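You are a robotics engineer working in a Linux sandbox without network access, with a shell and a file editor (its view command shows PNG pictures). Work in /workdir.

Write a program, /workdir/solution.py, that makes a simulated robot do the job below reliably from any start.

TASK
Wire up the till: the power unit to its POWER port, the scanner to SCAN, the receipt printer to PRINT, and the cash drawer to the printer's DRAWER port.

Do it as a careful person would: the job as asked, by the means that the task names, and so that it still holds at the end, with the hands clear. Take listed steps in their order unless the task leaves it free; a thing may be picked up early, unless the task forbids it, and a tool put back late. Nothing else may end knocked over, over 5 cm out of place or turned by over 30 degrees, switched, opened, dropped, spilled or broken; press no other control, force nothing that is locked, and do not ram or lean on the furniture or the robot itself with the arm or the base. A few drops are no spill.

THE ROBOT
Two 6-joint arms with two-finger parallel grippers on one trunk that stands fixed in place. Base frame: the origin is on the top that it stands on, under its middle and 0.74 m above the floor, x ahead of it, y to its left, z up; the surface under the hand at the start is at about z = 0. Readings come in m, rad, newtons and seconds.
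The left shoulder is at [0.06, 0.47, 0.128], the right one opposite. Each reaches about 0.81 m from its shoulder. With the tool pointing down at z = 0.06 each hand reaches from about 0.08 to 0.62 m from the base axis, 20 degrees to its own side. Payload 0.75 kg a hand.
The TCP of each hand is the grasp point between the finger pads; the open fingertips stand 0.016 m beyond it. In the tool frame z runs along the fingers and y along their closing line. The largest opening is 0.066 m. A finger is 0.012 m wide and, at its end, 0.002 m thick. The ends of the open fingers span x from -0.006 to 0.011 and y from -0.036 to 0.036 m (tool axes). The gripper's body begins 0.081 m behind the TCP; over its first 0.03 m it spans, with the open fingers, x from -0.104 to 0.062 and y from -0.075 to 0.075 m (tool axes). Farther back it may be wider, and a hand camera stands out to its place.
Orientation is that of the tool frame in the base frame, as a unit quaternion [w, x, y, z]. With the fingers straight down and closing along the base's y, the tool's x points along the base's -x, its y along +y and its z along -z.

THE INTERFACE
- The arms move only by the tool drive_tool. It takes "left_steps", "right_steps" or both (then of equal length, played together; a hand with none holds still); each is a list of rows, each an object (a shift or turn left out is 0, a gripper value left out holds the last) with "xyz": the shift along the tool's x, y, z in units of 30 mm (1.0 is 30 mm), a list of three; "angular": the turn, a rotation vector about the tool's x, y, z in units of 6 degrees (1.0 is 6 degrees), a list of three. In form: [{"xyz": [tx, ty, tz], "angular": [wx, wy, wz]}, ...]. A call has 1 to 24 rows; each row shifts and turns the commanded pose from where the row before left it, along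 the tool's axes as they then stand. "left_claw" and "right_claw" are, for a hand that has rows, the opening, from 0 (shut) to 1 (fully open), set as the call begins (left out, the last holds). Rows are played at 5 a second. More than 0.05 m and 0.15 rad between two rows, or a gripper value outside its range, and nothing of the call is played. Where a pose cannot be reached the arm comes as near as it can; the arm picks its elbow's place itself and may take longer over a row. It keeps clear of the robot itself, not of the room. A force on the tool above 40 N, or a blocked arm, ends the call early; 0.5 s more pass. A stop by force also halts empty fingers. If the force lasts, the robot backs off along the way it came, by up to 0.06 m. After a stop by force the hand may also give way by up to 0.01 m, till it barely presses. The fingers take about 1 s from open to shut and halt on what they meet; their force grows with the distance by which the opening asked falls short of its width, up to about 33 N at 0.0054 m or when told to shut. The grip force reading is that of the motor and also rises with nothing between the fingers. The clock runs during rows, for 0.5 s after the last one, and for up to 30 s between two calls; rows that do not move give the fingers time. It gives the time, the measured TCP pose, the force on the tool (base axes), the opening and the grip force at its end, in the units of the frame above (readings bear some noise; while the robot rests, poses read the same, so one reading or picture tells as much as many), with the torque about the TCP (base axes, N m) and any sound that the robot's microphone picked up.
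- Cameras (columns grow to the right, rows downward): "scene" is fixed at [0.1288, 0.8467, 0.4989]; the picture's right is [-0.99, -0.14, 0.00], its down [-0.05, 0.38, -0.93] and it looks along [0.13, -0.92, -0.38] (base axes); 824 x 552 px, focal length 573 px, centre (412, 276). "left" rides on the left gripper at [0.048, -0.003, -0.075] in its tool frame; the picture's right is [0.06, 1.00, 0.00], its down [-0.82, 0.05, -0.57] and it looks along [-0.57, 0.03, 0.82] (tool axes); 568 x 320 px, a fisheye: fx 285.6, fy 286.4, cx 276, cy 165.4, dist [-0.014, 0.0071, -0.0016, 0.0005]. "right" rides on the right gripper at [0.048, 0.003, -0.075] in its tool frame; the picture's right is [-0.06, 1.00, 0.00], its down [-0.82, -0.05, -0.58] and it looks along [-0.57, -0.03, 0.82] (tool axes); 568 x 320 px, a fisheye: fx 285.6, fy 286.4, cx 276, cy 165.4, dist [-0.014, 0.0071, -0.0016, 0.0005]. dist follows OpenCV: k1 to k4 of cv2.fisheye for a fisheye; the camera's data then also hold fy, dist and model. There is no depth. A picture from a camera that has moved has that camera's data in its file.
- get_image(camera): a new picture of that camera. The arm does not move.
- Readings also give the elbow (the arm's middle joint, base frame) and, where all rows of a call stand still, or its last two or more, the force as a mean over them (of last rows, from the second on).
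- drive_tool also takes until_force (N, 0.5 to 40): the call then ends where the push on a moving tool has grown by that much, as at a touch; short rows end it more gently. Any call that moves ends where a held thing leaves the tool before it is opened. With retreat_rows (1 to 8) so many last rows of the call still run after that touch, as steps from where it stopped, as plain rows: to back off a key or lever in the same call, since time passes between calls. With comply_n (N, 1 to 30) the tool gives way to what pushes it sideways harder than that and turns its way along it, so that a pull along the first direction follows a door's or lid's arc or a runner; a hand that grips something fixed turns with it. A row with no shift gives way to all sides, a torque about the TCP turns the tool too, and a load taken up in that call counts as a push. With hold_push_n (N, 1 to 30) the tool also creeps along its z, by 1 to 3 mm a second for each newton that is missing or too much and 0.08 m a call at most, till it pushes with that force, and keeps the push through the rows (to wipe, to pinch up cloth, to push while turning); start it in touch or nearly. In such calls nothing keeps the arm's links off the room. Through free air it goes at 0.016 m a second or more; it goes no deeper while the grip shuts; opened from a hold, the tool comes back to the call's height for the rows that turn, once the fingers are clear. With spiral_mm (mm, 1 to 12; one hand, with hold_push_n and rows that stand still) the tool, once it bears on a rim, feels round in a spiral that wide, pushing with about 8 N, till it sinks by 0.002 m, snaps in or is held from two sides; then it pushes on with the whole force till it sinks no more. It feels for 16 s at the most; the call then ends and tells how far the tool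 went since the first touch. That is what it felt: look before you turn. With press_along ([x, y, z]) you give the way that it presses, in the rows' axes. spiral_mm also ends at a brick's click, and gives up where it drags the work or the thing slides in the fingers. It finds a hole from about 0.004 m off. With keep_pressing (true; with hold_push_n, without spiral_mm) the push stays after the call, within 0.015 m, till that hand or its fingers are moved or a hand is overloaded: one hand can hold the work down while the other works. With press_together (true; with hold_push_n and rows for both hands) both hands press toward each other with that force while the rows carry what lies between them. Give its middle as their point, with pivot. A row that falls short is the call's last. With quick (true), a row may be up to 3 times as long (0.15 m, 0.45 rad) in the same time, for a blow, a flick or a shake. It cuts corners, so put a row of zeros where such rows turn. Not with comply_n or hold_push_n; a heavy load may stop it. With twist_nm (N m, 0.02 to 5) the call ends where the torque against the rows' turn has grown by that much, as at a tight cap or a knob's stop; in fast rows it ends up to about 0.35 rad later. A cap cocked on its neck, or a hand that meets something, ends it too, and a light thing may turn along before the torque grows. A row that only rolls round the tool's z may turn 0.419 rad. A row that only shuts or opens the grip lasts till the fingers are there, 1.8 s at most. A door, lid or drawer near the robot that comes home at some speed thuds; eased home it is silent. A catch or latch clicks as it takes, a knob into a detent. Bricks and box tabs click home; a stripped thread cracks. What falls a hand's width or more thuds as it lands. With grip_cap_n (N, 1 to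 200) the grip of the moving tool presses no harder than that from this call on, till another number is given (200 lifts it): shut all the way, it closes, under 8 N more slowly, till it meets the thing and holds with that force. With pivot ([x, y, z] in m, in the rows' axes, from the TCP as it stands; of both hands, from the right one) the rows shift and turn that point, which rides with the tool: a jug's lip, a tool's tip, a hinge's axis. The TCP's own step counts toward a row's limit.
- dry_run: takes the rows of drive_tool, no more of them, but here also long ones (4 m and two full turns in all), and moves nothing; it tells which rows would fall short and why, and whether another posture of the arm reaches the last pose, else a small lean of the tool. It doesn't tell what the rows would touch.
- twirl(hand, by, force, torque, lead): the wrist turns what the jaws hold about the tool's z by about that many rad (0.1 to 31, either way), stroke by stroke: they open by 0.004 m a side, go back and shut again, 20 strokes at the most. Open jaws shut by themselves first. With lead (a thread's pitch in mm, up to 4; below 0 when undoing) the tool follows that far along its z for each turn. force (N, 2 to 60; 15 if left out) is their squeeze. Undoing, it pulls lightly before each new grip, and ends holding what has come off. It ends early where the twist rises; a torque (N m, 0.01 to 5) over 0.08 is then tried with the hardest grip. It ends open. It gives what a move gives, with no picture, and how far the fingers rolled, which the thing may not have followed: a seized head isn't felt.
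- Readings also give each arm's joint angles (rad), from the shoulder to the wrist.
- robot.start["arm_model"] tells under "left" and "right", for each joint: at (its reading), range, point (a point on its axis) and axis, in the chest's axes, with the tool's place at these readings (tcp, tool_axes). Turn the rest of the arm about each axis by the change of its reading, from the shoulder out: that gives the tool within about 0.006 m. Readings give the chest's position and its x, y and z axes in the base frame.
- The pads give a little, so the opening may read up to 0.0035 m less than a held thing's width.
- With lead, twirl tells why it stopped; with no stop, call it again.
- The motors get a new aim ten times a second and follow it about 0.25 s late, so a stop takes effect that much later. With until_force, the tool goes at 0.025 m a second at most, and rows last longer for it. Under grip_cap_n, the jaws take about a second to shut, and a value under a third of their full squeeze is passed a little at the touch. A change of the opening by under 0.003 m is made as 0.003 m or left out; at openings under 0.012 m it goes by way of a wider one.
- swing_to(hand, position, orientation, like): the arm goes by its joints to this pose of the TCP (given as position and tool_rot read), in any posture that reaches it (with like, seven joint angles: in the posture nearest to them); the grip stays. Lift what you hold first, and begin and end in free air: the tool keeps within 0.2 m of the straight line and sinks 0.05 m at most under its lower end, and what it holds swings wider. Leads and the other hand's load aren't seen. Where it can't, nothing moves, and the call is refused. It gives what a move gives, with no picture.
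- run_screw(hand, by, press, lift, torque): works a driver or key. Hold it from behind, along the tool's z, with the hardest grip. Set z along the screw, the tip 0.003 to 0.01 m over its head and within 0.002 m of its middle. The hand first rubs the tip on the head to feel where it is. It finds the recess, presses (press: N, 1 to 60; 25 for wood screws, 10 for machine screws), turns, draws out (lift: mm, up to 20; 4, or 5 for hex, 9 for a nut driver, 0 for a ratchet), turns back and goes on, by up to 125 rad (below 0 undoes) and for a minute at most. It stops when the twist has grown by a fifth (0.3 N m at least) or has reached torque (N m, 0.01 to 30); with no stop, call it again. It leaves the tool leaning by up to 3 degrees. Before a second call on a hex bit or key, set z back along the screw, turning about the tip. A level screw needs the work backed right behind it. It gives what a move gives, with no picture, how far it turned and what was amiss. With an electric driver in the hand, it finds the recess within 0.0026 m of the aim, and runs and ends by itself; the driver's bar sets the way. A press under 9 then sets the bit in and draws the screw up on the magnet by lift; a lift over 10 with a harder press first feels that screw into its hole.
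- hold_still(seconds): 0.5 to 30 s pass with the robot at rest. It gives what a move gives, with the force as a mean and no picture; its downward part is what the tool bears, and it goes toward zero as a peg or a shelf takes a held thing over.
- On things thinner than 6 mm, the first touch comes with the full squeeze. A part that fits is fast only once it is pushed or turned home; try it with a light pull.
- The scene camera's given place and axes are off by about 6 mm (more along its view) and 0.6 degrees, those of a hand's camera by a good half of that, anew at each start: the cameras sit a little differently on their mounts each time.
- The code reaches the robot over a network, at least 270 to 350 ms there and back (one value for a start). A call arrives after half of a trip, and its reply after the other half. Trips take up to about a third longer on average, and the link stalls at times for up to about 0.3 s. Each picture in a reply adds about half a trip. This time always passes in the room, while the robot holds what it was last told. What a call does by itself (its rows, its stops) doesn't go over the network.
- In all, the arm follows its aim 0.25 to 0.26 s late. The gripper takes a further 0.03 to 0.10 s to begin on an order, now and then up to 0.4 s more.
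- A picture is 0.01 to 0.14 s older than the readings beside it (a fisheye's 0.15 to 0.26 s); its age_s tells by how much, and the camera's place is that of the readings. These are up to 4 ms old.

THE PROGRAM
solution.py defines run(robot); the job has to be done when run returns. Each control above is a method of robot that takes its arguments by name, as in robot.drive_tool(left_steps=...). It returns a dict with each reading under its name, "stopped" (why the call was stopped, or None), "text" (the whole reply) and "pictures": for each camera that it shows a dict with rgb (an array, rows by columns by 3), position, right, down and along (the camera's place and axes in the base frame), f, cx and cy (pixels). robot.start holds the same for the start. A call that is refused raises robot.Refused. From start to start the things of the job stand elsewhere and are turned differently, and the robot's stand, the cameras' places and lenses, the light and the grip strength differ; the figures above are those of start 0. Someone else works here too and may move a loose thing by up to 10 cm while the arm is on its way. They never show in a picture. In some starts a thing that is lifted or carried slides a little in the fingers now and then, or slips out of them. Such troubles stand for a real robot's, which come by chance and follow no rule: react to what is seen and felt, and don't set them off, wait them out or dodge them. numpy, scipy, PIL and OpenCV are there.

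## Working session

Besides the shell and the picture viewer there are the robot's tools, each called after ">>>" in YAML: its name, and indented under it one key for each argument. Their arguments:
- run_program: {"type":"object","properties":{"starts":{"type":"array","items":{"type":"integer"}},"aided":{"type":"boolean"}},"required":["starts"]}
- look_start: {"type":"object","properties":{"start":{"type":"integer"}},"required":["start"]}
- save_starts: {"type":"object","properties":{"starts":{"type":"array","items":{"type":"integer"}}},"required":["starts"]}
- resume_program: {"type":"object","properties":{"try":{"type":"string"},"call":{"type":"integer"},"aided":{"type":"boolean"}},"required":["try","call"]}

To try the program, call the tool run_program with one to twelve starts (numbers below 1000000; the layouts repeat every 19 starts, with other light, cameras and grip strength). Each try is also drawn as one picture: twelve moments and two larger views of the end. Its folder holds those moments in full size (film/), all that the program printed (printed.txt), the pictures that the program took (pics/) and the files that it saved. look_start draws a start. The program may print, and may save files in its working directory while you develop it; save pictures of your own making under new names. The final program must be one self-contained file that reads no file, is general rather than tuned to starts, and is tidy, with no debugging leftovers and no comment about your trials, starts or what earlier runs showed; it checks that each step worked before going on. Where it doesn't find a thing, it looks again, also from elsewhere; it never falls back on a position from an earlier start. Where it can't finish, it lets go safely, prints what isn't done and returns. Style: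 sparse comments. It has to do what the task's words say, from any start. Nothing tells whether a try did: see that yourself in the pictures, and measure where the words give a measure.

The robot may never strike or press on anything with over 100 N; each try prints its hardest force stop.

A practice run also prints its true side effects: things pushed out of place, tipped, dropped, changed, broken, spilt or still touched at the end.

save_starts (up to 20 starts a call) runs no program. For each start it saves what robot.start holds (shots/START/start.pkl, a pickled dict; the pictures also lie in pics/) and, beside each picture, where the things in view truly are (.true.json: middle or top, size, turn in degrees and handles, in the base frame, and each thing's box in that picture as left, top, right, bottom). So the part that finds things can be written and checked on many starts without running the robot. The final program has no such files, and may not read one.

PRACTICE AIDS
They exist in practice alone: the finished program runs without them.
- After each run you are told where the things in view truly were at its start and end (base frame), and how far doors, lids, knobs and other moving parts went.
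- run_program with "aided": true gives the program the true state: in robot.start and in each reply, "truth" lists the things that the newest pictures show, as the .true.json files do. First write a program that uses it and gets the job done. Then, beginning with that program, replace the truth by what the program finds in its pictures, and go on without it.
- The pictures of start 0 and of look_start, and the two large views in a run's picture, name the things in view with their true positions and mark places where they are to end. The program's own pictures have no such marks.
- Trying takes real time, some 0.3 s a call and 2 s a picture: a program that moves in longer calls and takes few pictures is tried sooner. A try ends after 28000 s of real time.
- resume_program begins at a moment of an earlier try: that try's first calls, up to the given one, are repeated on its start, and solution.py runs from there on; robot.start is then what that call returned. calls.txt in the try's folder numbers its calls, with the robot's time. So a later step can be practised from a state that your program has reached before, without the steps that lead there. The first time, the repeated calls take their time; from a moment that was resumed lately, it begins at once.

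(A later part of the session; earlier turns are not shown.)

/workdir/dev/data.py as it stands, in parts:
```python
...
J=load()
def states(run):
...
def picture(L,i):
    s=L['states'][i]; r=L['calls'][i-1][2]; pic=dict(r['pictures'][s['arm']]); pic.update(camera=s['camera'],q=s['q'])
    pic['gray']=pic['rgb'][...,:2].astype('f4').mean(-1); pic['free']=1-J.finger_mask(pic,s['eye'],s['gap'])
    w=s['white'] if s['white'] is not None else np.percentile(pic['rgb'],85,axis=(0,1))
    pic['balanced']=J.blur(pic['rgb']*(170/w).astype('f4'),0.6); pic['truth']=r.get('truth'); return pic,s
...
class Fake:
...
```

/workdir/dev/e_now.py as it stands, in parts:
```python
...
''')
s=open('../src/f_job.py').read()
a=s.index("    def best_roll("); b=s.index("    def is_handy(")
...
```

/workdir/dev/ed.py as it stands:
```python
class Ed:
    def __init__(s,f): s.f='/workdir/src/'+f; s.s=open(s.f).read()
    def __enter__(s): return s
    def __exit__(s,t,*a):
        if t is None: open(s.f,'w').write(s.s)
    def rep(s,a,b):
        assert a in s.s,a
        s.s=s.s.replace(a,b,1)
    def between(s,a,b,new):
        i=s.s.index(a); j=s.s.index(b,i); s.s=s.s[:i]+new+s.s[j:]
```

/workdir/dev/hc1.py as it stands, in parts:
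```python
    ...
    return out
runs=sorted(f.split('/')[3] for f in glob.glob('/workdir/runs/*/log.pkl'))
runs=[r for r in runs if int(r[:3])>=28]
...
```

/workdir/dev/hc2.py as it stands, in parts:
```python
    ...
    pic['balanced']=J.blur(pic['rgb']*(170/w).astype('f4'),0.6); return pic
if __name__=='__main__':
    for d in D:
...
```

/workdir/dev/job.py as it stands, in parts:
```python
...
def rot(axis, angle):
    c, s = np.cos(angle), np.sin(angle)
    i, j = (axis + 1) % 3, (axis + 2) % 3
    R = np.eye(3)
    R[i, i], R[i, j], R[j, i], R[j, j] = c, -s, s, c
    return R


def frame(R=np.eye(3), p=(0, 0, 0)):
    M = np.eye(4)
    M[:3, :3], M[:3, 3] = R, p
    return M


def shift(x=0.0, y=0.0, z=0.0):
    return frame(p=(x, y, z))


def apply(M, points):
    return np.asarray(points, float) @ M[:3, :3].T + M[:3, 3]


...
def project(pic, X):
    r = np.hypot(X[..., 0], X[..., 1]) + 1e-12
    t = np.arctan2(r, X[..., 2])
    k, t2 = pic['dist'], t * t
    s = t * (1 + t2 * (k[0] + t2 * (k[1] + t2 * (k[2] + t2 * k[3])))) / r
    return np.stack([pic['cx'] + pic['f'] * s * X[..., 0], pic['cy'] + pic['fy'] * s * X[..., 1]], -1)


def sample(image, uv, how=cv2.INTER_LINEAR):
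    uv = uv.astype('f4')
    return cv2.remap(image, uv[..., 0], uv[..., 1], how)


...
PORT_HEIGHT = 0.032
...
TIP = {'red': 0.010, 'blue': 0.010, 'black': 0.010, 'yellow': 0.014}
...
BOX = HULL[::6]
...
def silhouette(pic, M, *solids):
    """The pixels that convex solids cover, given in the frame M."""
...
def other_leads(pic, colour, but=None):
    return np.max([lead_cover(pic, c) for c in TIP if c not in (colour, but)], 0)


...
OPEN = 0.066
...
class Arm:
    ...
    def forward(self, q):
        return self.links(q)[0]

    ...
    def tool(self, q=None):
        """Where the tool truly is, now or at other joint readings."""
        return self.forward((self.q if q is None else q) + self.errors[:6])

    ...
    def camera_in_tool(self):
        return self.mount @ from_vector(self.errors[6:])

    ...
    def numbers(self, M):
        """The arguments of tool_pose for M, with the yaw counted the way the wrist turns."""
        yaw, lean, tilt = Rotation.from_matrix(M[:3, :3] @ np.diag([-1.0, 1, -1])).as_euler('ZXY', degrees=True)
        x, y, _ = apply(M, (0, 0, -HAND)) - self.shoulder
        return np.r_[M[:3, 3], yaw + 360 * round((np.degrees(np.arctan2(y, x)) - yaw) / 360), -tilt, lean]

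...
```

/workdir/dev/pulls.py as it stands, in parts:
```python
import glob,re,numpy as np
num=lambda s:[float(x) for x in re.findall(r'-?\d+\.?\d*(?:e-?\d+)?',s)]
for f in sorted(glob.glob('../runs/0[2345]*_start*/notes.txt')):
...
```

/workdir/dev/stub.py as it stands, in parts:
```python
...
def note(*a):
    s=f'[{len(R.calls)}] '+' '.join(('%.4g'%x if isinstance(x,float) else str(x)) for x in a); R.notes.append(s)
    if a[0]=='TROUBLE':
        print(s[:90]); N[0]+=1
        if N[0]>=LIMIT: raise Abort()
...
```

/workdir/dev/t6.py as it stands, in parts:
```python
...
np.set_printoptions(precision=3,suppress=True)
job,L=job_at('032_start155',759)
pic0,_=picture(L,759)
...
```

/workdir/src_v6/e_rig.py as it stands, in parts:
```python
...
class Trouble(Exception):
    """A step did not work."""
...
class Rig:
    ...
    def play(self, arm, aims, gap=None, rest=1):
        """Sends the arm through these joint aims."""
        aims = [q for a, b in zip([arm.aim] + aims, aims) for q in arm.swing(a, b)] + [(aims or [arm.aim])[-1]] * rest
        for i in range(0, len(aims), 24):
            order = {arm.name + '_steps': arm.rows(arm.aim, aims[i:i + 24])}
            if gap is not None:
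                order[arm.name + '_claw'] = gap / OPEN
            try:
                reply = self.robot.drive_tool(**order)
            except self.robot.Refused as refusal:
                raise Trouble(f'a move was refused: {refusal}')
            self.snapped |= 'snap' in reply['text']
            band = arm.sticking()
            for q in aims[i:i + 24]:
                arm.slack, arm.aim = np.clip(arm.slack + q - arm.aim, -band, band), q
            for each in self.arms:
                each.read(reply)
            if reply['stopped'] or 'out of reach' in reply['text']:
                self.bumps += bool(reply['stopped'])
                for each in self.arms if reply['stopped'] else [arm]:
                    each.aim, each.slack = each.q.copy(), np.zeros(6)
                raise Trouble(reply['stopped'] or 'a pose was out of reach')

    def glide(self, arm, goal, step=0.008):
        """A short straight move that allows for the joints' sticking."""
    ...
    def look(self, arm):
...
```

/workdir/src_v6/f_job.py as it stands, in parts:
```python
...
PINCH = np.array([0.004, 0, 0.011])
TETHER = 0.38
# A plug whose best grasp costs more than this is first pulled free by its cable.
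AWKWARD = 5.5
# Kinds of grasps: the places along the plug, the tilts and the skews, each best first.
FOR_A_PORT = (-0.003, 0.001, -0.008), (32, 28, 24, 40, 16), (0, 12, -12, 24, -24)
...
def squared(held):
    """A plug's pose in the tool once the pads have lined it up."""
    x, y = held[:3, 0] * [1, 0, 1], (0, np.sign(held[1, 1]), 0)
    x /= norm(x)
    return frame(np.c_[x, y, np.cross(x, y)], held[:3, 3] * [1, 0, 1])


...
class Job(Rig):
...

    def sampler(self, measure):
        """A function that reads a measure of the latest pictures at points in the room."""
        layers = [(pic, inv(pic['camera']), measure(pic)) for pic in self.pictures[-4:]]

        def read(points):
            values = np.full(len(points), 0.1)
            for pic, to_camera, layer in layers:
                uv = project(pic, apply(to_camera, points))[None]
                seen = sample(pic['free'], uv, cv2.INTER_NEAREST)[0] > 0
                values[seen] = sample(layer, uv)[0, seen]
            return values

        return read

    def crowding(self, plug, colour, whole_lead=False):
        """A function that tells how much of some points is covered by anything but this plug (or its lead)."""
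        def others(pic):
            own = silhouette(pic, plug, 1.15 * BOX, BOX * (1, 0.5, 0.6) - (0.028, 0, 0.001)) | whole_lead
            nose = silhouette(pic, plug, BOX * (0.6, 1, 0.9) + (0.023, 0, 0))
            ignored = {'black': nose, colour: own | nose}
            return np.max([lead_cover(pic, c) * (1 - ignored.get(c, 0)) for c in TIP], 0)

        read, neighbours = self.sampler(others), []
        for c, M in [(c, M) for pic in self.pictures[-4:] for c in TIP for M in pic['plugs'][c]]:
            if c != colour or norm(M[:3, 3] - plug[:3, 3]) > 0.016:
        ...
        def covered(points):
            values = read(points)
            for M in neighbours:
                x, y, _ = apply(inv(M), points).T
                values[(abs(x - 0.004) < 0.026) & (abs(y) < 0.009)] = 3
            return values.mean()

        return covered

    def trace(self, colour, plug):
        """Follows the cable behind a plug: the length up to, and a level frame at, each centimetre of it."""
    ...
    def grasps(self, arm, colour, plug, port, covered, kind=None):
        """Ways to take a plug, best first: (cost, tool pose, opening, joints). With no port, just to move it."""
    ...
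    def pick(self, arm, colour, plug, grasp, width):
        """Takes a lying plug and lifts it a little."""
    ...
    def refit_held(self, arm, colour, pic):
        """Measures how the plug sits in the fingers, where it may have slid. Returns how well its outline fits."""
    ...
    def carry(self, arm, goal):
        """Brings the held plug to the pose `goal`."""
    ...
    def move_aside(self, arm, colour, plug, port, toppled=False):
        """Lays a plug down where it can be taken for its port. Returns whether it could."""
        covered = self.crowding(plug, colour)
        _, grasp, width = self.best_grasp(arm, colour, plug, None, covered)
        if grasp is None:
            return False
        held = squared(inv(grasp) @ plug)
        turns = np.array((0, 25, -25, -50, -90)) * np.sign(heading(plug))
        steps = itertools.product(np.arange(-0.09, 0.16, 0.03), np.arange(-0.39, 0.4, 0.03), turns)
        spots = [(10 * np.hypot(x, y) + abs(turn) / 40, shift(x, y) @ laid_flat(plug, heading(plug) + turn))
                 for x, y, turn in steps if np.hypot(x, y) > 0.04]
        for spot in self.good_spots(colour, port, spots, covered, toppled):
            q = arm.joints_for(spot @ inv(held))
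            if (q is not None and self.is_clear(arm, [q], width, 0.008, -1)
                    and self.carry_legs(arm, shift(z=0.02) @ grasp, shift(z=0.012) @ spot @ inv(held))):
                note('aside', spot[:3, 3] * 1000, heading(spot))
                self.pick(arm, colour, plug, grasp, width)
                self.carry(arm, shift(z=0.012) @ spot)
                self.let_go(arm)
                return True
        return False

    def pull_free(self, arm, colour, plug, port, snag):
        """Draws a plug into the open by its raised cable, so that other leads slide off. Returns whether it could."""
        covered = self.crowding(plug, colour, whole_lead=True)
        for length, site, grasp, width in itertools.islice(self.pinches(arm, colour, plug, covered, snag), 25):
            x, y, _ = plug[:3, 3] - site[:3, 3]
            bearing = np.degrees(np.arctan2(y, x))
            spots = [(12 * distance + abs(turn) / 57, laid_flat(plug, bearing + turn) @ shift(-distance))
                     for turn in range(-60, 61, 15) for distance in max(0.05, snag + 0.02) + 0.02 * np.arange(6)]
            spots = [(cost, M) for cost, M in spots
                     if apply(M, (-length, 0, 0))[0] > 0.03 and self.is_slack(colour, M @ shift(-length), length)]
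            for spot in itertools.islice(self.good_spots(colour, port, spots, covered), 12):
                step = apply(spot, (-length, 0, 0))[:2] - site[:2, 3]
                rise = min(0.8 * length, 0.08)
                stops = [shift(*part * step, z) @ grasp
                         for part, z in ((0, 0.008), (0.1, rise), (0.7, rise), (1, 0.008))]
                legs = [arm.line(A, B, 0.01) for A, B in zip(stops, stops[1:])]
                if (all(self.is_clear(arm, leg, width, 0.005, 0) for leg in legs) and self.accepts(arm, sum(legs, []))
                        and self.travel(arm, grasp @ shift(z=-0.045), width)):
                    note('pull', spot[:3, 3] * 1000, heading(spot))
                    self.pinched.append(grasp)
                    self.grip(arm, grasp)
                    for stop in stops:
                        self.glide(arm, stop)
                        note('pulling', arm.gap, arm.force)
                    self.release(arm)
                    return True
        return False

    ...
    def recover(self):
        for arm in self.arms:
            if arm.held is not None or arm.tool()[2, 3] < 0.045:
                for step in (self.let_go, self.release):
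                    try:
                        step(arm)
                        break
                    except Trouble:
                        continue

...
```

```bash
cd /workdir/dev && cat > p7.py <<'E'
from ed import Ed
with Ed('f_job.py') as e:
    e.rep('''    def sampler(self, measure):''','''    def sampler(self, measure, unseen=0.1):''')
    e.rep('''values = np.full(len(points), 0.1)''','''values = np.full(len(points), unseen)''')
    e.rep('''        def others(pic):
''','''        def others(pic, colours=TIP):
''')
    e.rep('''* (1 - ignored.get(c, 0)) for c in TIP], 0)

        read, neighbours = self.sampler(others), []
''','''* (1 - ignored.get(c, 0)) for c in colours], 0)

        read, neighbours = self.sampler(others), []
        plugged = set(self.seated.values()) - {colour}
        hanging = self.sampler(lambda pic: others(pic, plugged), 0.0) if plugged else None
''')
    e.rep('''                values[(abs(x - 0.004) < 0.026) & (abs(y) < 0.009)] = 3
''','''                values[(abs(x - 0.004) < 0.026) & (abs(y) < 0.009)] = 3
            if hanging:
                # A plugged lead hangs in the air before its ports, where a finger cannot pass over it.
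                height = np.interp(self.row[0, 3] - points[:, 0], (0.05, 0.17), (PORT_HEIGHT, 0))
                values += 3 * (height > 0.006) * hanging(np.c_[points[:, :2], height])
''')
E
PYTHONPATH=. python3 p7.py && grep -n "def check_hold" -A 14 ../src/f_job.py && grep -n "def play" -A 36 ../src/e_rig.py
cat > gc.py_ <<'E'
E
rm gc.py_; cat > cmpg.py <<'E'
from data import *
import re,types
O=types.ModuleType('old'); O.note=lambda *a:None
exec(''.join(open(f).read() for f in sorted(glob.glob('/workdir/src_v6/?_*.py'))),O.__dict__)
from multiprocessing import Pool
def one(run):
    out=[]; L=states(run)
    for n in L['notes']:
        w=n.split(' ')
        if w[1]!='grasp' or w[2]=='red': continue
        v=[float(x) for x in re.findall(r'-?\d+\.?\d*(?:e-?\d+)?',' '.join(w[5:]).replace('inf','99'))]
        call=int(w[0][1:-1]); colour,port,arm=w[2:5]
        job=J.Job(Fake(L['start'])); r=next(c[2] for c in L['calls'][:call][::-1] if c[0]=='drive_tool')
        for a in job.arms: a.read(r); a.aim=a.q.copy()
        ids=[]
        for i,s in L['states'].items():
            if i>call: break
            getattr(job,s['arm']).errors=s['errors']; job.row=s['row']; job.seated=s['seated']
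            if s['held'] is not None: ids=[]
            elif s['caller']=='scan': ids.append(i)
        if v[0]/1000<job.row[0,3]-0.19: continue
        job.pictures=[dict(picture(L,i)[0],plugs={c:[] for c in J.TIP}) for i in ids[-3:]]
        plug=J.frame(J.rot(2,np.radians(v[3])),np.array(v[:3])/1000); a=getattr(job,arm)
        res=[]
        for cr in (O.Job.crowding,J.Job.crowding):
            g=next(job.grasps(a,colour,plug,port,cr(job,plug,colour)),None)
            res.append((g[0],*a.numbers(g[1])[3:]) if g else (99,0,0,0))
        out.append((run,call,colour,port,v[:4],round(job.row[0,3]*1000-v[0]),res))
    return out
if __name__=='__main__':
    runs=sorted(f.split('/')[3] for f in glob.glob('/workdir/runs/*/log.pkl'))
    runs=[r for r in runs if r[:3] in('057','068','076','047') or r in('032_start155','031_start104','033_start231')]
    with Pool(2) as p: D=sum(p.map(one,runs),[])
    pickle.dump(D,open('/tmp/cmpg.pkl','wb')); print(len(D))
    for run,call,colour,port,v,d,res in D:
        if res[1][0]-res[0][0]>0.7: print(run,call,colour,port,v,d,np.array(res[0]),np.array(res[1]))
E
time python3 cmpg.py
```

```text
333:    def check_hold(self, arm, colour):
334-        """Makes sure that the fingers hold the plug as planned, and no other lead with it."""
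335-        pic, planned, tries = self.look(arm), arm.held, len(self.tried)
336-        support = self.refit_held(arm, colour, pic)
337-        between = silhouette(pic, pic['camera'] @ inv(arm.camera_in_tool()) @ arm.held, 0.8 * BOX) & pic['free']
338-        foreign = other_leads(pic, colour)[between > 0].sum() / (between.sum() + 1)
339-        slid = norm((arm.held - planned)[:3, 3])
340-        note('hold', support, foreign, arm.gap, slid)
341-        square = 0.015 < arm.gap < 0.01605 + 0.0002 * tries and slid < 0.0045 + 0.0005 * tries
342-        if support < 12 or foreign > 0.06 or not square:
343-            raise Trouble('the fingers do not hold the plug alone and squarely')
344-
345-    def carry(self, arm, goal):
346-        """Brings the held plug to the pose `goal`."""
347-        legs = self.carry_legs(arm, arm.tool(arm.aim), goal @ inv(arm.held))
91:    def play(self, arm, aims, gap=None, rest=1):
92-        """Sends the arm through these joint aims."""
93-        aims = [q for a, b in zip([arm.aim] + aims, aims) for q in arm.swing(a, b)] + [(aims or [arm.aim])[-1]] * rest
94-        for i in range(0, len(aims), 24):
95-            order = {arm.name + '_steps': arm.rows(arm.aim, aims[i:i + 24])}
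96-            if gap is not None:
97-                order[arm.name + '_claw'] = gap / OPEN
98-            try:
99-                reply = self.robot.drive_tool(**order)
100-            except self.robot.Refused as refusal:
101-                raise Trouble(f'a move was refused: {refusal}')
102-            self.snapped |= 'snap' in reply['text']
103-            band = arm.sticking()
104-            for q in aims[i:i + 24]:
105-                arm.slack, arm.aim = np.clip(arm.slack + q - arm.aim, -band, band), q
106-            for each in self.arms:
107-                each.read(reply)
108-            if reply['stopped'] or 'out of reach' in reply['text']:
109-                self.bumps += bool(reply['stopped'])
110-                for each in self.arms if reply['stopped'] else [arm]:
111-                    each.aim, each.slack = each.q.copy(), np.zeros(6)
112-                raise Trouble(reply['stopped'] or 'a pose was out of reach')
113-
114-    def glide(self, arm, goal, step=0.008):
115-        """A short straight move that allows for the joints' sticking."""
116-        path = arm.line(arm.tool(), goal, step)
117-        if path is None:
118-            raise Trouble('a pose was out of reach')
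119-        change = path[-1] - arm.q
120-        loosen = (arm.sticking() * np.sign(change) - arm.slack) * np.clip(abs(change) / 0.012, 0, 1)
121-        self.play(arm, [arm.aim + loosen + q - arm.q for q in path])
122-
123-    def creep(self, arm, step, run_up=0.0):
124-        """Shifts the aim slowly; a run-up from behind first takes up the joints' sticking."""
125-        M = arm.forward(arm.aim)
126-        if run_up:
127-            poses = [shift(*step) @ shift(-run_up * part) @ M for part in (1, 1, 0.72, 0.5, 0.32, 0.18, 0.09, 0.04, 0)]
304
031_start104 357 black PRINT [187.3, 171.6, 5.8, 113.4] 151 [  1.5 113.4  32.    0. ] [  7.5 113.4  32.    0. ]
032_start155 157 blue SCANNER [148.2, 330.7, 5.9, 62.64] 133 [ 3.1 62.6 32.   0. ] [10.3 74.6 32.   0. ]
032_start155 182 blue SCANNER [144.0, 332.7, 6.1, 66.12] 137 [ 2.5 66.1 32.   0. ] [ 8.6 78.1 32.   0. ]
032_start155 1105 yellow DRAWER [160.7, 97.5, 5.4, 79.62] 120 [ 1.4 79.6 32.   0. ] [ 3.5 91.6 32.   0. ]
032_start155 1162 yellow DRAWER [199.9, -8.7, 5.6, 48.51] 81 [ 5.2 48.5 32.   0. ] [12.2 24.5 32.   0. ]
032_start155 1180 yellow DRAWER [206.5, -10.1, 6.1, 26.74] 74 [ 2.6 26.7 32.   0. ] [ 7.1 14.7 32.   0. ]
033_start231 173 blue SCANNER [146.8, 332.6, 5.5, 65.18] 134 [ 3.1 65.2 32.   0. ] [ 9.6 77.2 32.  -0. ]
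033_start231 198 blue SCANNER [141.9, 334.9, 6.4, 69.62] 139 [ 2.1 69.6 32.   0. ] [ 7.8 81.6 32.   0. ]
047_start145 138 blue SCANNER [227.3, 343.5, 5.3, 55.32] 150 [ 0.  55.3 32.   0. ] [ 1.  55.3 32.   0. ]
047_start145 293 yellow LOCK [346.1, -444.7, 2.4, -86.5] 31 [  3.8 -86.5  28.   16. ] [  6.2 -86.5  28.   16. ]
047_start145 331 yellow DRAWER [320.4, 28.2, 3.9, 59.65] 57 [ 6.4 59.7 16.  -8. ] [ 8.2 59.7 16.  -8. ]
047_start145 349 yellow DRAWER [291.2, -40.4, 5.2, 36.75] 86 [ 0.5 36.7 32.   0. ] [ 1.9 24.8 32.   0. ]
047_start149 344 yellow DRAWER [278.9, 74.2, 5.9, 75.24] 106 [ 2.  75.2 32.   0. ] [ 5.4 87.2 32.   0. ]
047_start150 336 yellow DRAWER [257.8, -159.9, 5.8, 91.7] 126 [ 0.9 91.7 32.   0. ] [  2.3 103.7  32.    0. ]
047_start150 371 yellow LOCK [385.0, -528.4, 4.8, -59.1] -1 [  3.  -59.1  24.    0. ] [ 22.6 -59.1  24.    0. ]
047_start160 298 yellow DRAWER [279.1, 55.4, 5.3, 83.9] 102 [ 0.1 83.9 32.  -0. ] [ 1.  83.9 32.  -0. ]
047_start163 379 yellow DRAWER [283.4, 73.4, 6.6, 73.48] 94 [ 6.6 61.5 32.   0. ] [30.4 97.5 32.   0. ]
047_start163 398 yellow DRAWER [289.4, -33.5, 4.9, 48.31] 88 [ 0.5 48.3 32.   0. ] [ 1.7 48.3 32.   0. ]
047_start171 112 blue SCANNER [224.2, 182.6, 6.0, 99.34] 159 [ 1.  99.3 32.   0. ] [ 2.2 99.3 32.   0. ]
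047_start171 263 yellow LOCK [312.5, -481.3, 4.9, -94.73] 70 [  3.3 -94.7  24.    0. ] [  10.9 -106.7   24.     0. ]
047_start171 318 yellow DRAWER [306.4, -63.3, 4.4, 39.18] 76 [ 0.7 39.2 32.   0. ] [ 2.1 27.2 32.   0. ]
047_start175 147 blue SCANNER [223.0, 174.2, 6.4, 116.6] 157 [  3.8 104.6  32.    0. ] [ 10.8 116.6  32.    8. ]
047_start175 356 yellow DRAWER [262.7, 43.3, 5.4, 89.02] 118 [ 6.8 89.  32.   0. ] [27.4 77.  32.   0. ]
047_start175 374 yellow DRAWER [265.7, -58.0, 4.1, 55.06] 115 [ 1.  55.1 32.   0. ] [ 4.8 55.1 32.   0. ]
047_start177 393 yellow DRAWER [242.7, -44.5, 4.0, 59.43] 141 [ 0.3 59.4 32.   0. ] [ 1.1 59.4 32.   0. ]
047_start208 618 yellow LOCK [372.7, -481.4, 4.3, -88.86] 14 [   5.6 -100.9   16.     8. ] [   9.9 -100.9   16.     8. ]
047_start208 707 yellow DRAWER [328.3, -110.8, 4.5, 25.18] 58 [ 0.5 25.2 32.   0. ] [ 1.6 25.2 32.   0. ]
047_start288 155 blue SCANNER [146.8, 329.9, 6.2, 64.69] 134 [ 2.9 64.7 32.   0. ] [ 9.  76.7 32.   0. ]
047_start288 356 yellow LOCK [142.9, -311.2, 5.0, -92.27] 138 [  0.9 -92.3  24.    0. ] [  2.2 -92.3  24.    0. ]
047_start288 412 yellow DRAWER [157.4, -23.9, 5.8, 41.86] 123 [ 2.  41.9 32.   0. ] [ 7.9 41.9 32.   0. ]
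057_start227 269 black PRINT [236.2, 88.7, 10.4, 99.63] 149 [ 2.  99.6 32.   0. ] [ 5.5 87.6 32.   0. ]
057_start227 341 yellow LOCK [373.1, -481.5, 5.6, -88.53] 13 [   5.5 -100.5   16.     8. ] [  11.3 -100.5   24.    16. ]
057_start227 396 yellow DRAWER [310.7, -43.7, 6.7, 43.4] 75 [ 0.9 43.4 32.   0. ] [ 3.1 31.4 32.   0. ]
057_start227 415 yellow DRAWER [286.4, -159.9, 6.1, 26.24] 99 [ 0.6 26.2 32.   0. ] [ 2.  38.2 32.   0. ]
057_start246 315 yellow LOCK [373.3, -482.8, 4.4, -88.95] 13 [  3.9 -89.   16.    8. ] [  11.1 -100.9   16.     8. ]
057_start246 370 yellow DRAWER [303.0, -67.2, 5.9, 38.84] 83 [ 1.  38.8 32.   0. ] [ 3.2 50.8 32.  -0. ]
057_start246 390 yellow DRAWER [267.2, -188.3, 5.3, 30.8] 119 [ 0.7 30.8 32.  -0. ] [ 2.5 30.8 32.  -0. ]
057_start265 330 yellow LOCK [372.4, -482.2, 5.1, -88.68] 14 [   6.7 -100.7   16.     8. ] [  12.5 -100.7   24.    16. ]
057_start265 352 yellow LOCK [262.1, -466.3, 3.6, -111.4] 124 [   1.7 -111.4   32.     0. ] [   6.4 -111.4   32.     0. ]
057_start284 302 yellow LOCK [373.8, -480.8, 5.1, -88.78] 12 [   7.8 -100.8   16.     8. ] [  16.6 -100.8   24.    16. ]
057_start284 330 yellow LOCK [264.3, -464.3, 3.5, -113.3] 122 [   1.6 -113.3   32.     0. ] [   5.4 -113.3   32.     0. ]
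057_start284 386 yellow DRAWER [304.6, -57.8, 7.2, 41.67] 81 [ 0.8 41.7 32.   0. ] [ 2.3 29.7 32.   0. ]
057_start303 312 yellow LOCK [371.0, -480.9, 5.2, -89.06] 15 [   6.9 -101.1   16.     8. ] [  12.2 -101.1   24.    16. ]
057_start303 334 yellow LOCK [263.4, -465.3, 3.3, -108.1] 123 [   1.2 -108.1   32.     0. ] [   4.4 -108.1   32.     0. ]
057_start303 390 yellow DRAWER [305.1, -55.0, 7.0, 42.14] 81 [ 0.7 42.1 32.   0. ] [ 2.3 42.1 32.   0. ]
057_start322 416 yellow LOCK [373.5, -481.0, 4.9, -89.11] 12 [   6.7 -101.1   16.     8. ] [  12.1 -101.1   24.    16. ]
057_start322 438 yellow LOCK [263.2, -464.0, 3.8, -113.7] 122 [   1.7 -113.7   32.     0. ] [   5.7 -113.7   32.     0. ]
057_start341 308 yellow LOCK [372.2, -481.2, 5.4, -89.02] 14 [   8.2 -101.    16.     8. ] [  13.9 -101.    24.    16. ]
057_start341 330 yellow LOCK [261.3, -464.7, 3.3, -112.5] 125 [   1.3 -112.5   32.     0. ] [   4.9 -112.5   32.     0. ]
057_start341 389 yellow DRAWER [303.4, -60.0, 7.2, 38.01] 83 [ 0.9 38.  32.   0. ] [ 3.1 26.  32.   0. ]
057_start360 413 yellow LOCK [372.4, -482.4, 5.0, -88.87] 14 [   5.8 -100.9   16.     8. ] [  11.9 -100.9   24.    16. ]
057_start360 491 yellow DRAWER [306.3, -56.9, 6.0, 43.31] 80 [ 0.7 43.3 32.   0. ] [ 2.  31.3 32.   0. ]
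057_start360 509 yellow DRAWER [306.0, -60.4, 6.3, 35.55] 80 [ 1.1 35.6 32.   0. ] [ 3.5 23.5 32.   0. ]
068_start143 326 yellow DRAWER [268.5, 74.9, 6.3, 75.5] 108 [ 0.2 75.5 32.   0. ] [ 1.  75.5 32.   0. ]
068_start307 176 blue SCANNER [146.6, 331.0, 5.9, 63.66] 134 [ 2.9 63.7 32.   0. ] [ 9.2 75.7 32.   0. ]
068_start307 422 yellow DRAWER [161.2, 87.8, 6.7, 87.0] 119 [ 5.7 87.  32.   0. ] [22.6 99.  32.   0. ]
068_start307 440 yellow DRAWER [162.1, -17.2, 4.6, 50.99] 119 [ 0.2 51.  32.   0. ] [ 1.3 51.  32.   0. ]
068_start326 224 blue SCANNER [143.0, 331.0, 6.9, 65.47] 137 [ 2.4 65.5 32.   0. ] [ 8.5 77.5 32.   0. ]
068_start326 249 blue SCANNER [139.1, 334.1, 5.3, 69.65] 141 [ 2.2 69.7 32.   0. ] [ 8.4 69.7 32.   0. ]
068_start326 507 yellow DRAWER [155.9, 90.8, 4.9, 79.98] 124 [ 5.5 80.  32.   0. ] [27. 80. 32.  0.]
068_start326 525 yellow DRAWER [177.9, -14.7, 4.7, 54.76] 102 [ 1.  54.8 32.   0. ] [ 4.3 54.8 32.   0. ]
068_start345 148 blue SCANNER [147.1, 329.7, 6.8, 64.76] 134 [ 2.6 64.8 32.   0. ] [ 8.1 76.8 32.   0. ]
068_start345 346 yellow LOCK [144.1, -311.6, 4.8, -92.12] 137 [  0.9 -92.1  24.    0. ] [  1.8 -92.1  24.    0. ]
068_start345 383 yellow DRAWER [161.3, 85.9, 5.7, 86.74] 120 [ 5.4 86.7 32.   0. ] [21.3 86.7 32.   0. ]
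068_start345 401 yellow DRAWER [161.2, -17.2, 4.3, 52.37] 120 [ 0.1 52.4 32.   0. ] [ 0.8 52.4 32.   0. ]
068_start379 375 yellow LOCK [371.8, -482.3, 5.1, -89.13] 14 [   6.8 -101.1   16.     8. ] [  12.6 -101.1   24.    16. ]
068_start379 397 yellow LOCK [250.7, -426.5, 4.8, -128.6] 135 [   0.5 -128.6   32.     0. ] [   1.6 -128.6   32.     0. ]
068_start379 453 yellow DRAWER [317.1, -27.0, 6.9, 40.59] 69 [ 0.4 40.6 32.   0. ] [ 1.3 40.6 32.   0. ]
068_start412 149 blue SCANNER [232.8, 310.9, 5.3, 83.22] 151 [ 3.6 83.2 32.   0. ] [10.8 95.2 32.   0. ]
068_start412 247 black PRINT [244.6, 64.3, 5.1, 94.17] 140 [ 3.6 94.2 32.   0. ] [ 5.1 94.2 32.   0. ]
068_start414 187 black PRINT [237.9, 153.6, 7.2, 113.0] 143 [  0.6 113.   32.    0. ] [  1.7 113.   32.    0. ]
068_start415 302 yellow DRAWER [279.2, 74.8, 4.4, 75.86] 106 [ 1.  75.9 32.   0. ] [ 3.6 87.9 32.   0. ]
068_start416 293 yellow DRAWER [255.8, -146.8, 5.8, 88.7] 128 [ 2.  88.7 32.   0. ] [  5.7 100.7  32.    0. ]
068_start416 329 yellow LOCK [383.6, -522.1, 5.1, -56.55] 0 [  2.  -56.6  24.    0. ] [ 14.1 -44.6  24.    0. ]
068_start417 435 yellow LOCK [372.4, -482.2, 5.3, -89.12] 15 [   8.  -101.1   16.     8. ] [  15.9 -101.1   24.    16. ]
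068_start417 516 yellow DRAWER [313.2, -57.6, 5.2, 42.44] 74 [ 0.8 42.4 32.   0. ] [ 3.  30.4 32.   0. ]
068_start418 115 blue SCANNER [224.4, 182.6, 5.9, 99.27] 158 [ 0.9 99.3 32.   0. ] [ 2.3 99.3 32.   0. ]
068_start418 271 yellow LOCK [312.3, -480.3, 5.3, -94.9] 70 [  3.8 -94.9  24.    0. ] [  10.  -106.9   24.     0. ]
068_start418 324 yellow DRAWER [307.8, -64.8, 5.1, 38.04] 75 [ 1. 38. 32. -0.] [ 2.9 26.  32.   0. ]
068_start418 344 yellow DRAWER [257.9, -182.9, 4.6, 28.9] 125 [ 0.6 28.9 32.   0. ] [ 2.1 16.9 32.   0. ]
076_start421 179 blue SCANNER [147.0, 329.8, 7.0, 63.23] 133 [ 3.  63.2 32.   0. ] [ 9.2 75.2 32.   0. ]
076_start421 204 blue SCANNER [141.8, 332.0, 6.2, 67.47] 138 [ 2.4 67.5 32.   0. ] [ 7.9 79.5 32.   0. ]
076_start421 475 yellow DRAWER [160.7, 97.3, 7.2, 86.62] 119 [ 1.8 86.6 32.   0. ] [ 2.9 86.6 32.   0. ]
076_start421 496 yellow DRAWER [152.5, -22.8, 4.5, 44.0] 128 [ 2.2 44.  32.   0. ] [ 6.8 56.  32.   0. ]
076_start440 172 blue SCANNER [147.3, 330.0, 6.5, 63.63] 133 [ 3.1 63.6 32.   0. ] [ 9.4 75.6 32.   0. ]
076_start440 197 blue SCANNER [128.8, 336.0, 5.9, 78.23] 152 [ 2.7 78.2 32.   0. ] [ 9.9 66.2 32.   0. ]
076_start440 519 yellow DRAWER [160.6, 99.2, 5.8, 79.77] 120 [ 1.  79.8 32.   0. ] [ 3.  91.8 32.   0. ]
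076_start440 538 yellow DRAWER [155.5, 50.0, 5.3, 73.17] 125 [ 0.4 73.2 32.   0. ] [ 1.3 73.2 32.   0. ]
real	0m43.533s
user	1m17.805s
sys	0m4.540s
```

```bash
cd /workdir/dev && cp ../src_v6/f_job.py ../src/f_job.py && cat > p7.py <<'E'
from ed import Ed
with Ed('f_job.py') as e:
    e.rep('''    def sampler(self, measure):''','''    def sampler(self, measure, unseen=0.1):''')
    e.rep('''values = np.full(len(points), 0.1)''','''values = np.full(len(points), unseen)''')
    e.rep('''        def others(pic):
''','''        def others(pic, colours=TIP):
''')
    e.rep('''* (1 - ignored.get(c, 0)) for c in TIP], 0)

        read, neighbours = self.sampler(others), []
''','''* (1 - ignored.get(c, 0)) for c in colours], 0)

        read, neighbours = self.sampler(others), []
        plugged = {c: self.sampler(lambda pic: others(pic, [c]), 0.0) for c in set(self.seated.values()) - {colour}}
''')
    e.rep('''                values[(abs(x - 0.004) < 0.026) & (abs(y) < 0.009)] = 3
''','''                values[(abs(x - 0.004) < 0.026) & (abs(y) < 0.009)] = 3
            # A plugged lead hangs in the air before its port, where a finger cannot pass over it.
            for port, c in self.seated.items():
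                x, y, _ = (points - self.port(port)[:3, 3]).T
                near = (-0.125 < x) & (x < -0.045) & (abs(y) < -0.5 * x)
                if c != colour and near.any():
                    height = np.interp(x[near], (-0.17, -0.05), (0, PORT_HEIGHT))
                    values[near] += 2 * plugged[c](np.c_[points[near, :2], height])
''')
E
PYTHONPATH=. python3 p7.py && python3 cmpg.py
```

```text
304
032_start155 157 blue SCANNER [148.2, 330.7, 5.9, 62.64] 133 [ 3.1 62.6 32.   0. ] [ 3.8 62.6 32.   0. ]
032_start155 1162 yellow DRAWER [199.9, -8.7, 5.6, 48.51] 81 [ 5.2 48.5 32.   0. ] [10.  24.5 32.   0. ]
032_start155 1180 yellow DRAWER [206.5, -10.1, 6.1, 26.74] 74 [ 2.6 26.7 32.   0. ] [ 5.8 14.7 32.   0. ]
033_start231 173 blue SCANNER [146.8, 332.6, 5.5, 65.18] 134 [ 3.1 65.2 32.   0. ] [ 4.2 65.2 32.   0. ]
047_start145 331 yellow DRAWER [320.4, 28.2, 3.9, 59.65] 57 [ 6.4 59.7 16.  -8. ] [ 7.6 59.7 16.  -8. ]
047_start149 344 yellow DRAWER [278.9, 74.2, 5.9, 75.24] 106 [ 2.  75.2 32.   0. ] [ 2.9 75.2 32.   0. ]
047_start163 379 yellow DRAWER [283.4, 73.4, 6.6, 73.48] 94 [ 6.6 61.5 32.   0. ] [20.5 85.5 32.   0. ]
047_start171 318 yellow DRAWER [306.4, -63.3, 4.4, 39.18] 76 [ 0.7 39.2 32.   0. ] [ 1.9 27.2 32.   0. ]
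047_start175 356 yellow DRAWER [262.7, 43.3, 5.4, 89.02] 118 [ 6.8 89.  32.   0. ] [20.3 65.  32.   0. ]
047_start288 155 blue SCANNER [146.8, 329.9, 6.2, 64.69] 134 [ 2.9 64.7 32.   0. ] [ 3.8 64.7 32.   0. ]
057_start246 370 yellow DRAWER [303.0, -67.2, 5.9, 38.84] 83 [ 1.  38.8 32.   0. ] [ 2.5 38.8 32.   0. ]
057_start284 386 yellow DRAWER [304.6, -57.8, 7.2, 41.67] 81 [ 0.8 41.7 32.   0. ] [ 1.9 41.7 32.   0. ]
057_start303 390 yellow DRAWER [305.1, -55.0, 7.0, 42.14] 81 [ 0.7 42.1 32.   0. ] [ 1.5 42.1 32.   0. ]
057_start341 389 yellow DRAWER [303.4, -60.0, 7.2, 38.01] 83 [ 0.9 38.  32.   0. ] [ 2.5 38.  32.   0. ]
057_start360 491 yellow DRAWER [306.3, -56.9, 6.0, 43.31] 80 [ 0.7 43.3 32.   0. ] [ 1.7 43.3 32.   0. ]
057_start360 509 yellow DRAWER [306.0, -60.4, 6.3, 35.55] 80 [ 1.1 35.6 32.   0. ] [ 2.9 35.6 32.   0. ]
068_start143 326 yellow DRAWER [268.5, 74.9, 6.3, 75.5] 108 [ 0.2 75.5 32.   0. ] [ 0.9 75.5 32.   0. ]
068_start307 176 blue SCANNER [146.6, 331.0, 5.9, 63.66] 134 [ 2.9 63.7 32.   0. ] [ 4.  63.7 32.   0. ]
068_start307 422 yellow DRAWER [161.2, 87.8, 6.7, 87.0] 119 [ 5.7 87.  32.   0. ] [15.2 87.  32.   0. ]
068_start326 507 yellow DRAWER [155.9, 90.8, 4.9, 79.98] 124 [ 5.5 80.  32.   0. ] [12.7 80.  32.   0. ]
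068_start326 525 yellow DRAWER [177.9, -14.7, 4.7, 54.76] 102 [ 1.  54.8 32.   0. ] [ 3.2 54.8 32.   0. ]
068_start345 383 yellow DRAWER [161.3, 85.9, 5.7, 86.74] 120 [ 5.4 86.7 32.   0. ] [14.8 86.7 32.   0. ]
068_start415 302 yellow DRAWER [279.2, 74.8, 4.4, 75.86] 106 [ 1.  75.9 32.   0. ] [ 1.9 75.9 32.   0. ]
068_start416 293 yellow DRAWER [255.8, -146.8, 5.8, 88.7] 128 [ 2.  88.7 32.   0. ] [  4.7 100.7  32.    0. ]
068_start417 516 yellow DRAWER [313.2, -57.6, 5.2, 42.44] 74 [ 0.8 42.4 32.   0. ] [ 2.2 42.4 32.   0. ]
068_start418 324 yellow DRAWER [307.8, -64.8, 5.1, 38.04] 75 [ 1. 38. 32. -0.] [ 2.5 26.  32.   0. ]
076_start421 179 blue SCANNER [147.0, 329.8, 7.0, 63.23] 133 [ 3.  63.2 32.   0. ] [ 3.9 63.2 32.   0. ]
076_start440 172 blue SCANNER [147.3, 330.0, 6.5, 63.63] 133 [ 3.1 63.6 32.   0. ] [ 3.9 63.6 32.   0. ]
```

```bash
cd /workdir/dev && cat > p8.py <<'E'
from ed import Ed
with Ed('f_job.py') as e:
    e.between('    def check_hold(self, arm, colour):','    def carry(self, arm, goal):','''    def check_alone(self, arm, colour, pic):
        """Makes sure that no other lead lies across the held plug or along it between the fingers."""
        foreign, to_camera = other_leads(pic, colour) * pic['free'], inv(arm.camera_in_tool())
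        between = silhouette(pic, pic['camera'] @ to_camera @ arm.held, 0.8 * BOX) & pic['free']
        across = foreign[between > 0].sum() / (between.sum() + 1)
        along = sample(foreign, project(pic, apply(to_camera @ squared(arm.held), TOP_LINES))).mean(1).max()
        note('alone', across, along)
        if across > 0.06 or along > 0.45:
            raise Trouble('the fingers hold another lead with the plug')

    def check_hold(self, arm, colour):
        """Makes sure that the fingers hold the plug as planned."""
        pic, planned, tries = self.look(arm), arm.held, len(self.tried)
        support = self.refit_held(arm, colour, pic)
        slid = norm((arm.held - planned)[:3, 3])
        note('hold', support, 0, arm.gap, slid)
        if support < 12 or not 0.015 < arm.gap < 0.01605 + 0.0002 * tries or slid > 0.0045 + 0.0005 * tries:
            raise Trouble('the fingers do not hold the plug squarely')
        self.check_alone(arm, colour, pic)

''')
    e.rep('''PIECE = ''','''TOP_LINES = np.array([np.linspace((-0.012, y, 0.007), (0.012, y, 0.007), 25) for y in np.linspace(-0.007, 0.007, 9)])
PIECE = ''')
    e.rep('''                self.pick(arm, colour, plug, grasp, width)
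                self.carry(arm, shift(z=0.012) @ spot)
''','''                self.pick(arm, colour, plug, grasp, width)
                if 0.015 < arm.gap < 0.0175:
                    pic = self.look(arm)
                    self.refit_held(arm, colour, pic)
                    self.check_alone(arm, colour, pic)
                self.carry(arm, shift(z=0.012) @ spot)
''')
    e.rep('''                    for stop in stops:
                        self.glide(arm, stop)
''','''                    for stop in stops:
                        self.glide(arm, stop, until_force=None if stop is stops[0] else TUG)
''')
    e.rep('''TETHER = 0.38
''','''TETHER = 0.38
# A cable that resists with more than this (N) is caught on something.
TUG = 16
''')
with Ed('e_rig.py') as e:
    e.rep('def play(self, arm, aims, gap=None, rest=1):','def play(self, arm, aims, gap=None, rest=1, until_force=None):')
    e.rep('''                order[arm.name + '_claw'] = gap / OPEN
''','''                order[arm.name + '_claw'] = gap / OPEN
            if until_force:
                order['until_force'] = until_force
''')
    e.rep('def glide(self, arm, goal, step=0.008):','def glide(self, arm, goal, step=0.008, until_force=None):')
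    e.rep('self.play(arm, [arm.aim + loosen + q - arm.q for q in path])','self.play(arm, [arm.aim + loosen + q - arm.q for q in path], until_force=until_force)')
E
PYTHONPATH=. python3 p8.py && cd .. && cat > solution.py <<'E'
def run(robot):
    def show(r): print(r['stopped'], '|', r['text'][:260].replace('\n',' ; '), '|', r['time'], r['left_position'], r['left_ft_force'])
    show(robot.drive_tool(left_steps=[{'xyz':[0,0.27,0]}]*10+[{}], until_force=16))
    show(robot.drive_tool(left_steps=[{'xyz':[0,-0.27,0]}]*10+[{}], until_force=0.5))
    show(robot.drive_tool(left_steps=[{'xyz':[0.27,0,0]}]*10+[{}], until_force=0.5))
    show(robot.drive_tool(left_steps=[{}]*3))
E
```

```text
(no output)
```

>>> resume_program:
  try: "runs/073_start440"
  call: 1

```text
start 440: the program ran to its end; ended at 12 s after 4 calls; force stops 0; side effects: none; picture: runs/078_start440/film.png
truly, at the start (base frame, m): red lead middle [0.236, 0.061, 0.003]; red plug middle [0.255, 0.284, 0.008], turned -5.0 degrees; red plug middle [0.216, -0.163, 0.008], turned 175.0 degrees; yellow lead middle [0.154, -0.087, 0.003]; yellow plug middle [0.163, 0.139, 0.008], turned -2.0 degrees; yellow plug middle [0.145, -0.312, 0.008], turned 178.0 degrees; blue lead middle [0.111, 0.109, 0.003]; blue plug middle [0.153, 0.329, 0.008], turned -12.0 degrees; blue plug middle [0.082, -0.112, 0.008], turned 174.0 degrees; black lead middle [0.043, -0.118, 0.003]; black plug middle [0.075, 0.104, 0.008], turned -8.0 degrees; black plug middle [0.012, -0.34, 0.008], turned 172.0 degrees
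truly, at the end (base frame, m): red lead middle [0.236, 0.061, 0.003]; red plug middle [0.255, 0.284, 0.008], turned -5.0 degrees; red plug middle [0.216, -0.163, 0.008], turned 175.0 degrees; yellow lead middle [0.154, -0.087, 0.003]; yellow plug middle [0.163, 0.139, 0.008], turned -2.0 degrees; yellow plug middle [0.145, -0.312, 0.008], turned 178.0 degrees; blue lead middle [0.111, 0.109, 0.003]; blue plug middle [0.153, 0.329, 0.008], turned -12.0 degrees; blue plug middle [0.082, -0.112, 0.008], turned 174.0 degrees; black lead middle [0.043, -0.118, 0.003]; black plug middle [0.075, 0.104, 0.008], turned -8.0 degrees; black plug middle [0.012, -0.34, 0.008], turned 172.0 degrees; front fence middle [0.238, 0.594, 0.029], turned 0.0 degrees; lane divider middle [0.268, 0.642, 0.038], turned -90.0 degrees; fittings block middle [0.238, 0.642, 0.01], turned -90.0 degrees; lane divider middle [0.268, 0.69, 0.038], turned -90.0 degrees
None | time: 7.4 ; left_position: [0.2544, 0.4961, 0.236] ; left_tool_rot: [-0.004, 0.172, 0.985, -0.011] ; left_ft_force: [-1.7, -1.1, -2.0] ; left_moment: [0.04, 0.1, 0.08] ; left_finger_gap: 0.066 ; left_finger_force: 0.0 ; left_joint angles: [-0.15, -0.531, 0.0, 2.039, 0.017,  | 7.4 [0.2544, 0.4961, 0.236] [-1.7, -1.1, -2.0]
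stopped in row 2 (left hand): the force on the tool changed by as much as was asked; the commanded pose now lies on the row's line, as far along as the tool got | time: 8.8 ; left_position: [0.255, 0.4946, 0.2362] ; left_tool_rot: [-0.003, 0.172, 0.985, -0.01] ; left_ft_force: [0.0, -0.5, -0.1] ; left_moment: [0.04, 0.08, 0.05] ; left_finger_gap: 0.066 ; left_finger_force: 0.0 ; left_joint angles: [-0.143, -0.531, 0.0, 2.039, 0.017,  | 8.8 [0.255, 0.4946, 0.2362] [0.0, -0.5, -0.1]
stopped in row 1 (left hand): the force on the tool changed by as much as was asked; the commanded pose now lies on the row's line, as far along as the tool got | time: 10.1 ; left_position: [0.254, 0.496, 0.237] ; left_tool_rot: [-0.001, 0.172, 0.985, -0.01] ; left_ft_force: [-2.7, 1.2, 0.2] ; left_moment: [0.01, 0.08, -0.05] ; left_finger_gap: 0.066 ; left_finger_force: 0.1 ; left_joint angles: [-0.15, -0.536, 0.0, 2.039, 0.017, 1. | 10.1 [0.254, 0.496, 0.237] [-2.7, 1.2, 0.2]
None | time: 11.6 ; left_position: [0.2541, 0.496, 0.2371] ; left_tool_rot: [-0.001, 0.172, 0.985, -0.01] ; left_ft_force: [-1.4, -0.4, -0.9] ; left_mean force: [-1.55, 0.22, -0.9] ; left_moment: [0.03, -0.01, -0.03] ; left_finger_gap: 0.066 ; left_finger_force: 0.1 ; left_joint ang | 11.6 [0.2541, 0.496, 0.2371] [-1.4, -0.4, -0.9]
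```

```bash
cd /workdir && cp dev/final_v6.py solution.py
```

```text
(no output)
```

```bash
cd /workdir/dev && cat > p9.py <<'E'
from ed import Ed
with Ed('e_rig.py') as e:
    e.rep('''            if reply['stopped'] or 'out of reach' in reply['text']:
''','''            if until_force and 'as was asked' in (reply['stopped'] or ''):
                arm.aim = min(aims, key=lambda q: norm((arm.forward(q) - arm.forward(arm.q))[:3, 3]))
                raise Trouble('something holds the hand back')
            if reply['stopped'] or 'out of reach' in reply['text']:
''')
with Ed('f_job.py') as e:
    e.rep("if arm.held is not None or arm.tool()[2, 3] < 0.045:","if arm.held is not None or arm.gap < 0.02 or arm.tool()[2, 3] < 0.045:")
E
PYTHONPATH=. python3 p9.py && cd .. && diff src_v6/f_job.py src/f_job.py; diff src_v6/e_rig.py src/e_rig.py; sh dev/build.sh 25
```

```text
5a6,7
> # A cable that resists with more than this (N) is caught on something.
> TUG = 16
12a15
> TOP_LINES = np.array([np.linspace((-0.012, y, 0.007), (0.012, y, 0.007), 25) for y in np.linspace(-0.007, 0.007, 9)])
126c129
<     def sampler(self, measure):
---
>     def sampler(self, measure, unseen=0.1):
131c134
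<             values = np.full(len(points), 0.1)
---
>             values = np.full(len(points), unseen)
142c145
<         def others(pic):
---
>         def others(pic, colours=TIP):
146c149
<             return np.max([lead_cover(pic, c) * (1 - ignored.get(c, 0)) for c in TIP], 0)
---
>             return np.max([lead_cover(pic, c) * (1 - ignored.get(c, 0)) for c in colours], 0)
148a152
>         plugged = {c: self.sampler(lambda pic: others(pic, [c]), 0.0) for c in set(self.seated.values()) - {colour}}
157a162,168
>             # A plugged lead hangs in the air before its port, where a finger cannot pass over it.
>             for port, c in self.seated.items():
>                 x, y, _ = (points - self.port(port)[:3, 3]).T
>                 near = (-0.125 < x) & (x < -0.045) & (abs(y) < -0.5 * x)
>                 if c != colour and near.any():
>                     height = np.interp(x[near], (-0.17, -0.05), (0, PORT_HEIGHT))
>                     values[near] += 2 * plugged[c](np.c_[points[near, :2], height])
326a338,347
>     def check_alone(self, arm, colour, pic):
>         """Makes sure that no other lead lies across the held plug or along it between the fingers."""
>         foreign, to_camera = other_leads(pic, colour) * pic['free'], inv(arm.camera_in_tool())
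>         between = silhouette(pic, pic['camera'] @ to_camera @ arm.held, 0.8 * BOX) & pic['free']
>         across = foreign[between > 0].sum() / (between.sum() + 1)
>         along = sample(foreign, project(pic, apply(to_camera @ squared(arm.held), TOP_LINES))).mean(1).max()
>         note('alone', across, along)
>         if across > 0.06 or along > 0.45:
>             raise Trouble('the fingers hold another lead with the plug')
> 
328c349
<         """Makes sure that the fingers hold the plug as planned, and no other lead with it."""
---
>         """Makes sure that the fingers hold the plug as planned."""
331,332d351
<         between = silhouette(pic, pic['camera'] @ inv(arm.camera_in_tool()) @ arm.held, 0.8 * BOX) & pic['free']
<         foreign = other_leads(pic, colour)[between > 0].sum() / (between.sum() + 1)
334,337c353,356
<         note('hold', support, foreign, arm.gap, slid)
<         square = 0.015 < arm.gap < 0.01605 + 0.0002 * tries and slid < 0.0045 + 0.0005 * tries
<         if support < 12 or foreign > 0.06 or not square:
<             raise Trouble('the fingers do not hold the plug alone and squarely')
---
>         note('hold', support, 0, arm.gap, slid)
>         if support < 12 or not 0.015 < arm.gap < 0.01605 + 0.0002 * tries or slid > 0.0045 + 0.0005 * tries:
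>             raise Trouble('the fingers do not hold the plug squarely')
>         self.check_alone(arm, colour, pic)
539a559,562
>                 if 0.015 < arm.gap < 0.0175:
>                     pic = self.look(arm)
>                     self.refit_held(arm, colour, pic)
>                     self.check_alone(arm, colour, pic)
567c590
<                         self.glide(arm, stop)
---
>                         self.glide(arm, stop, until_force=None if stop is stops[0] else TUG)
730c753
<             if arm.held is not None or arm.tool()[2, 3] < 0.045:
---
>             if arm.held is not None or arm.gap < 0.02 or arm.tool()[2, 3] < 0.045:
91c91
<     def play(self, arm, aims, gap=None, rest=1):
---
>     def play(self, arm, aims, gap=None, rest=1, until_force=None):
97a98,99
>             if until_force:
>                 order['until_force'] = until_force
107a110,112
>             if until_force and 'as was asked' in (reply['stopped'] or ''):
>                 arm.aim = min(aims, key=lambda q: norm((arm.forward(q) - arm.forward(arm.q))[:3, 3]))
>                 raise Trouble('something holds the hand back')
114c119
<     def glide(self, arm, goal, step=0.008):
---
>     def glide(self, arm, goal, step=0.008, until_force=None):
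121c126
<         self.play(arm, [arm.aim + loosen + q - arm.q for q in path])
---
>         self.play(arm, [arm.aim + loosen + q - arm.q for q in path], until_force=until_force)
```

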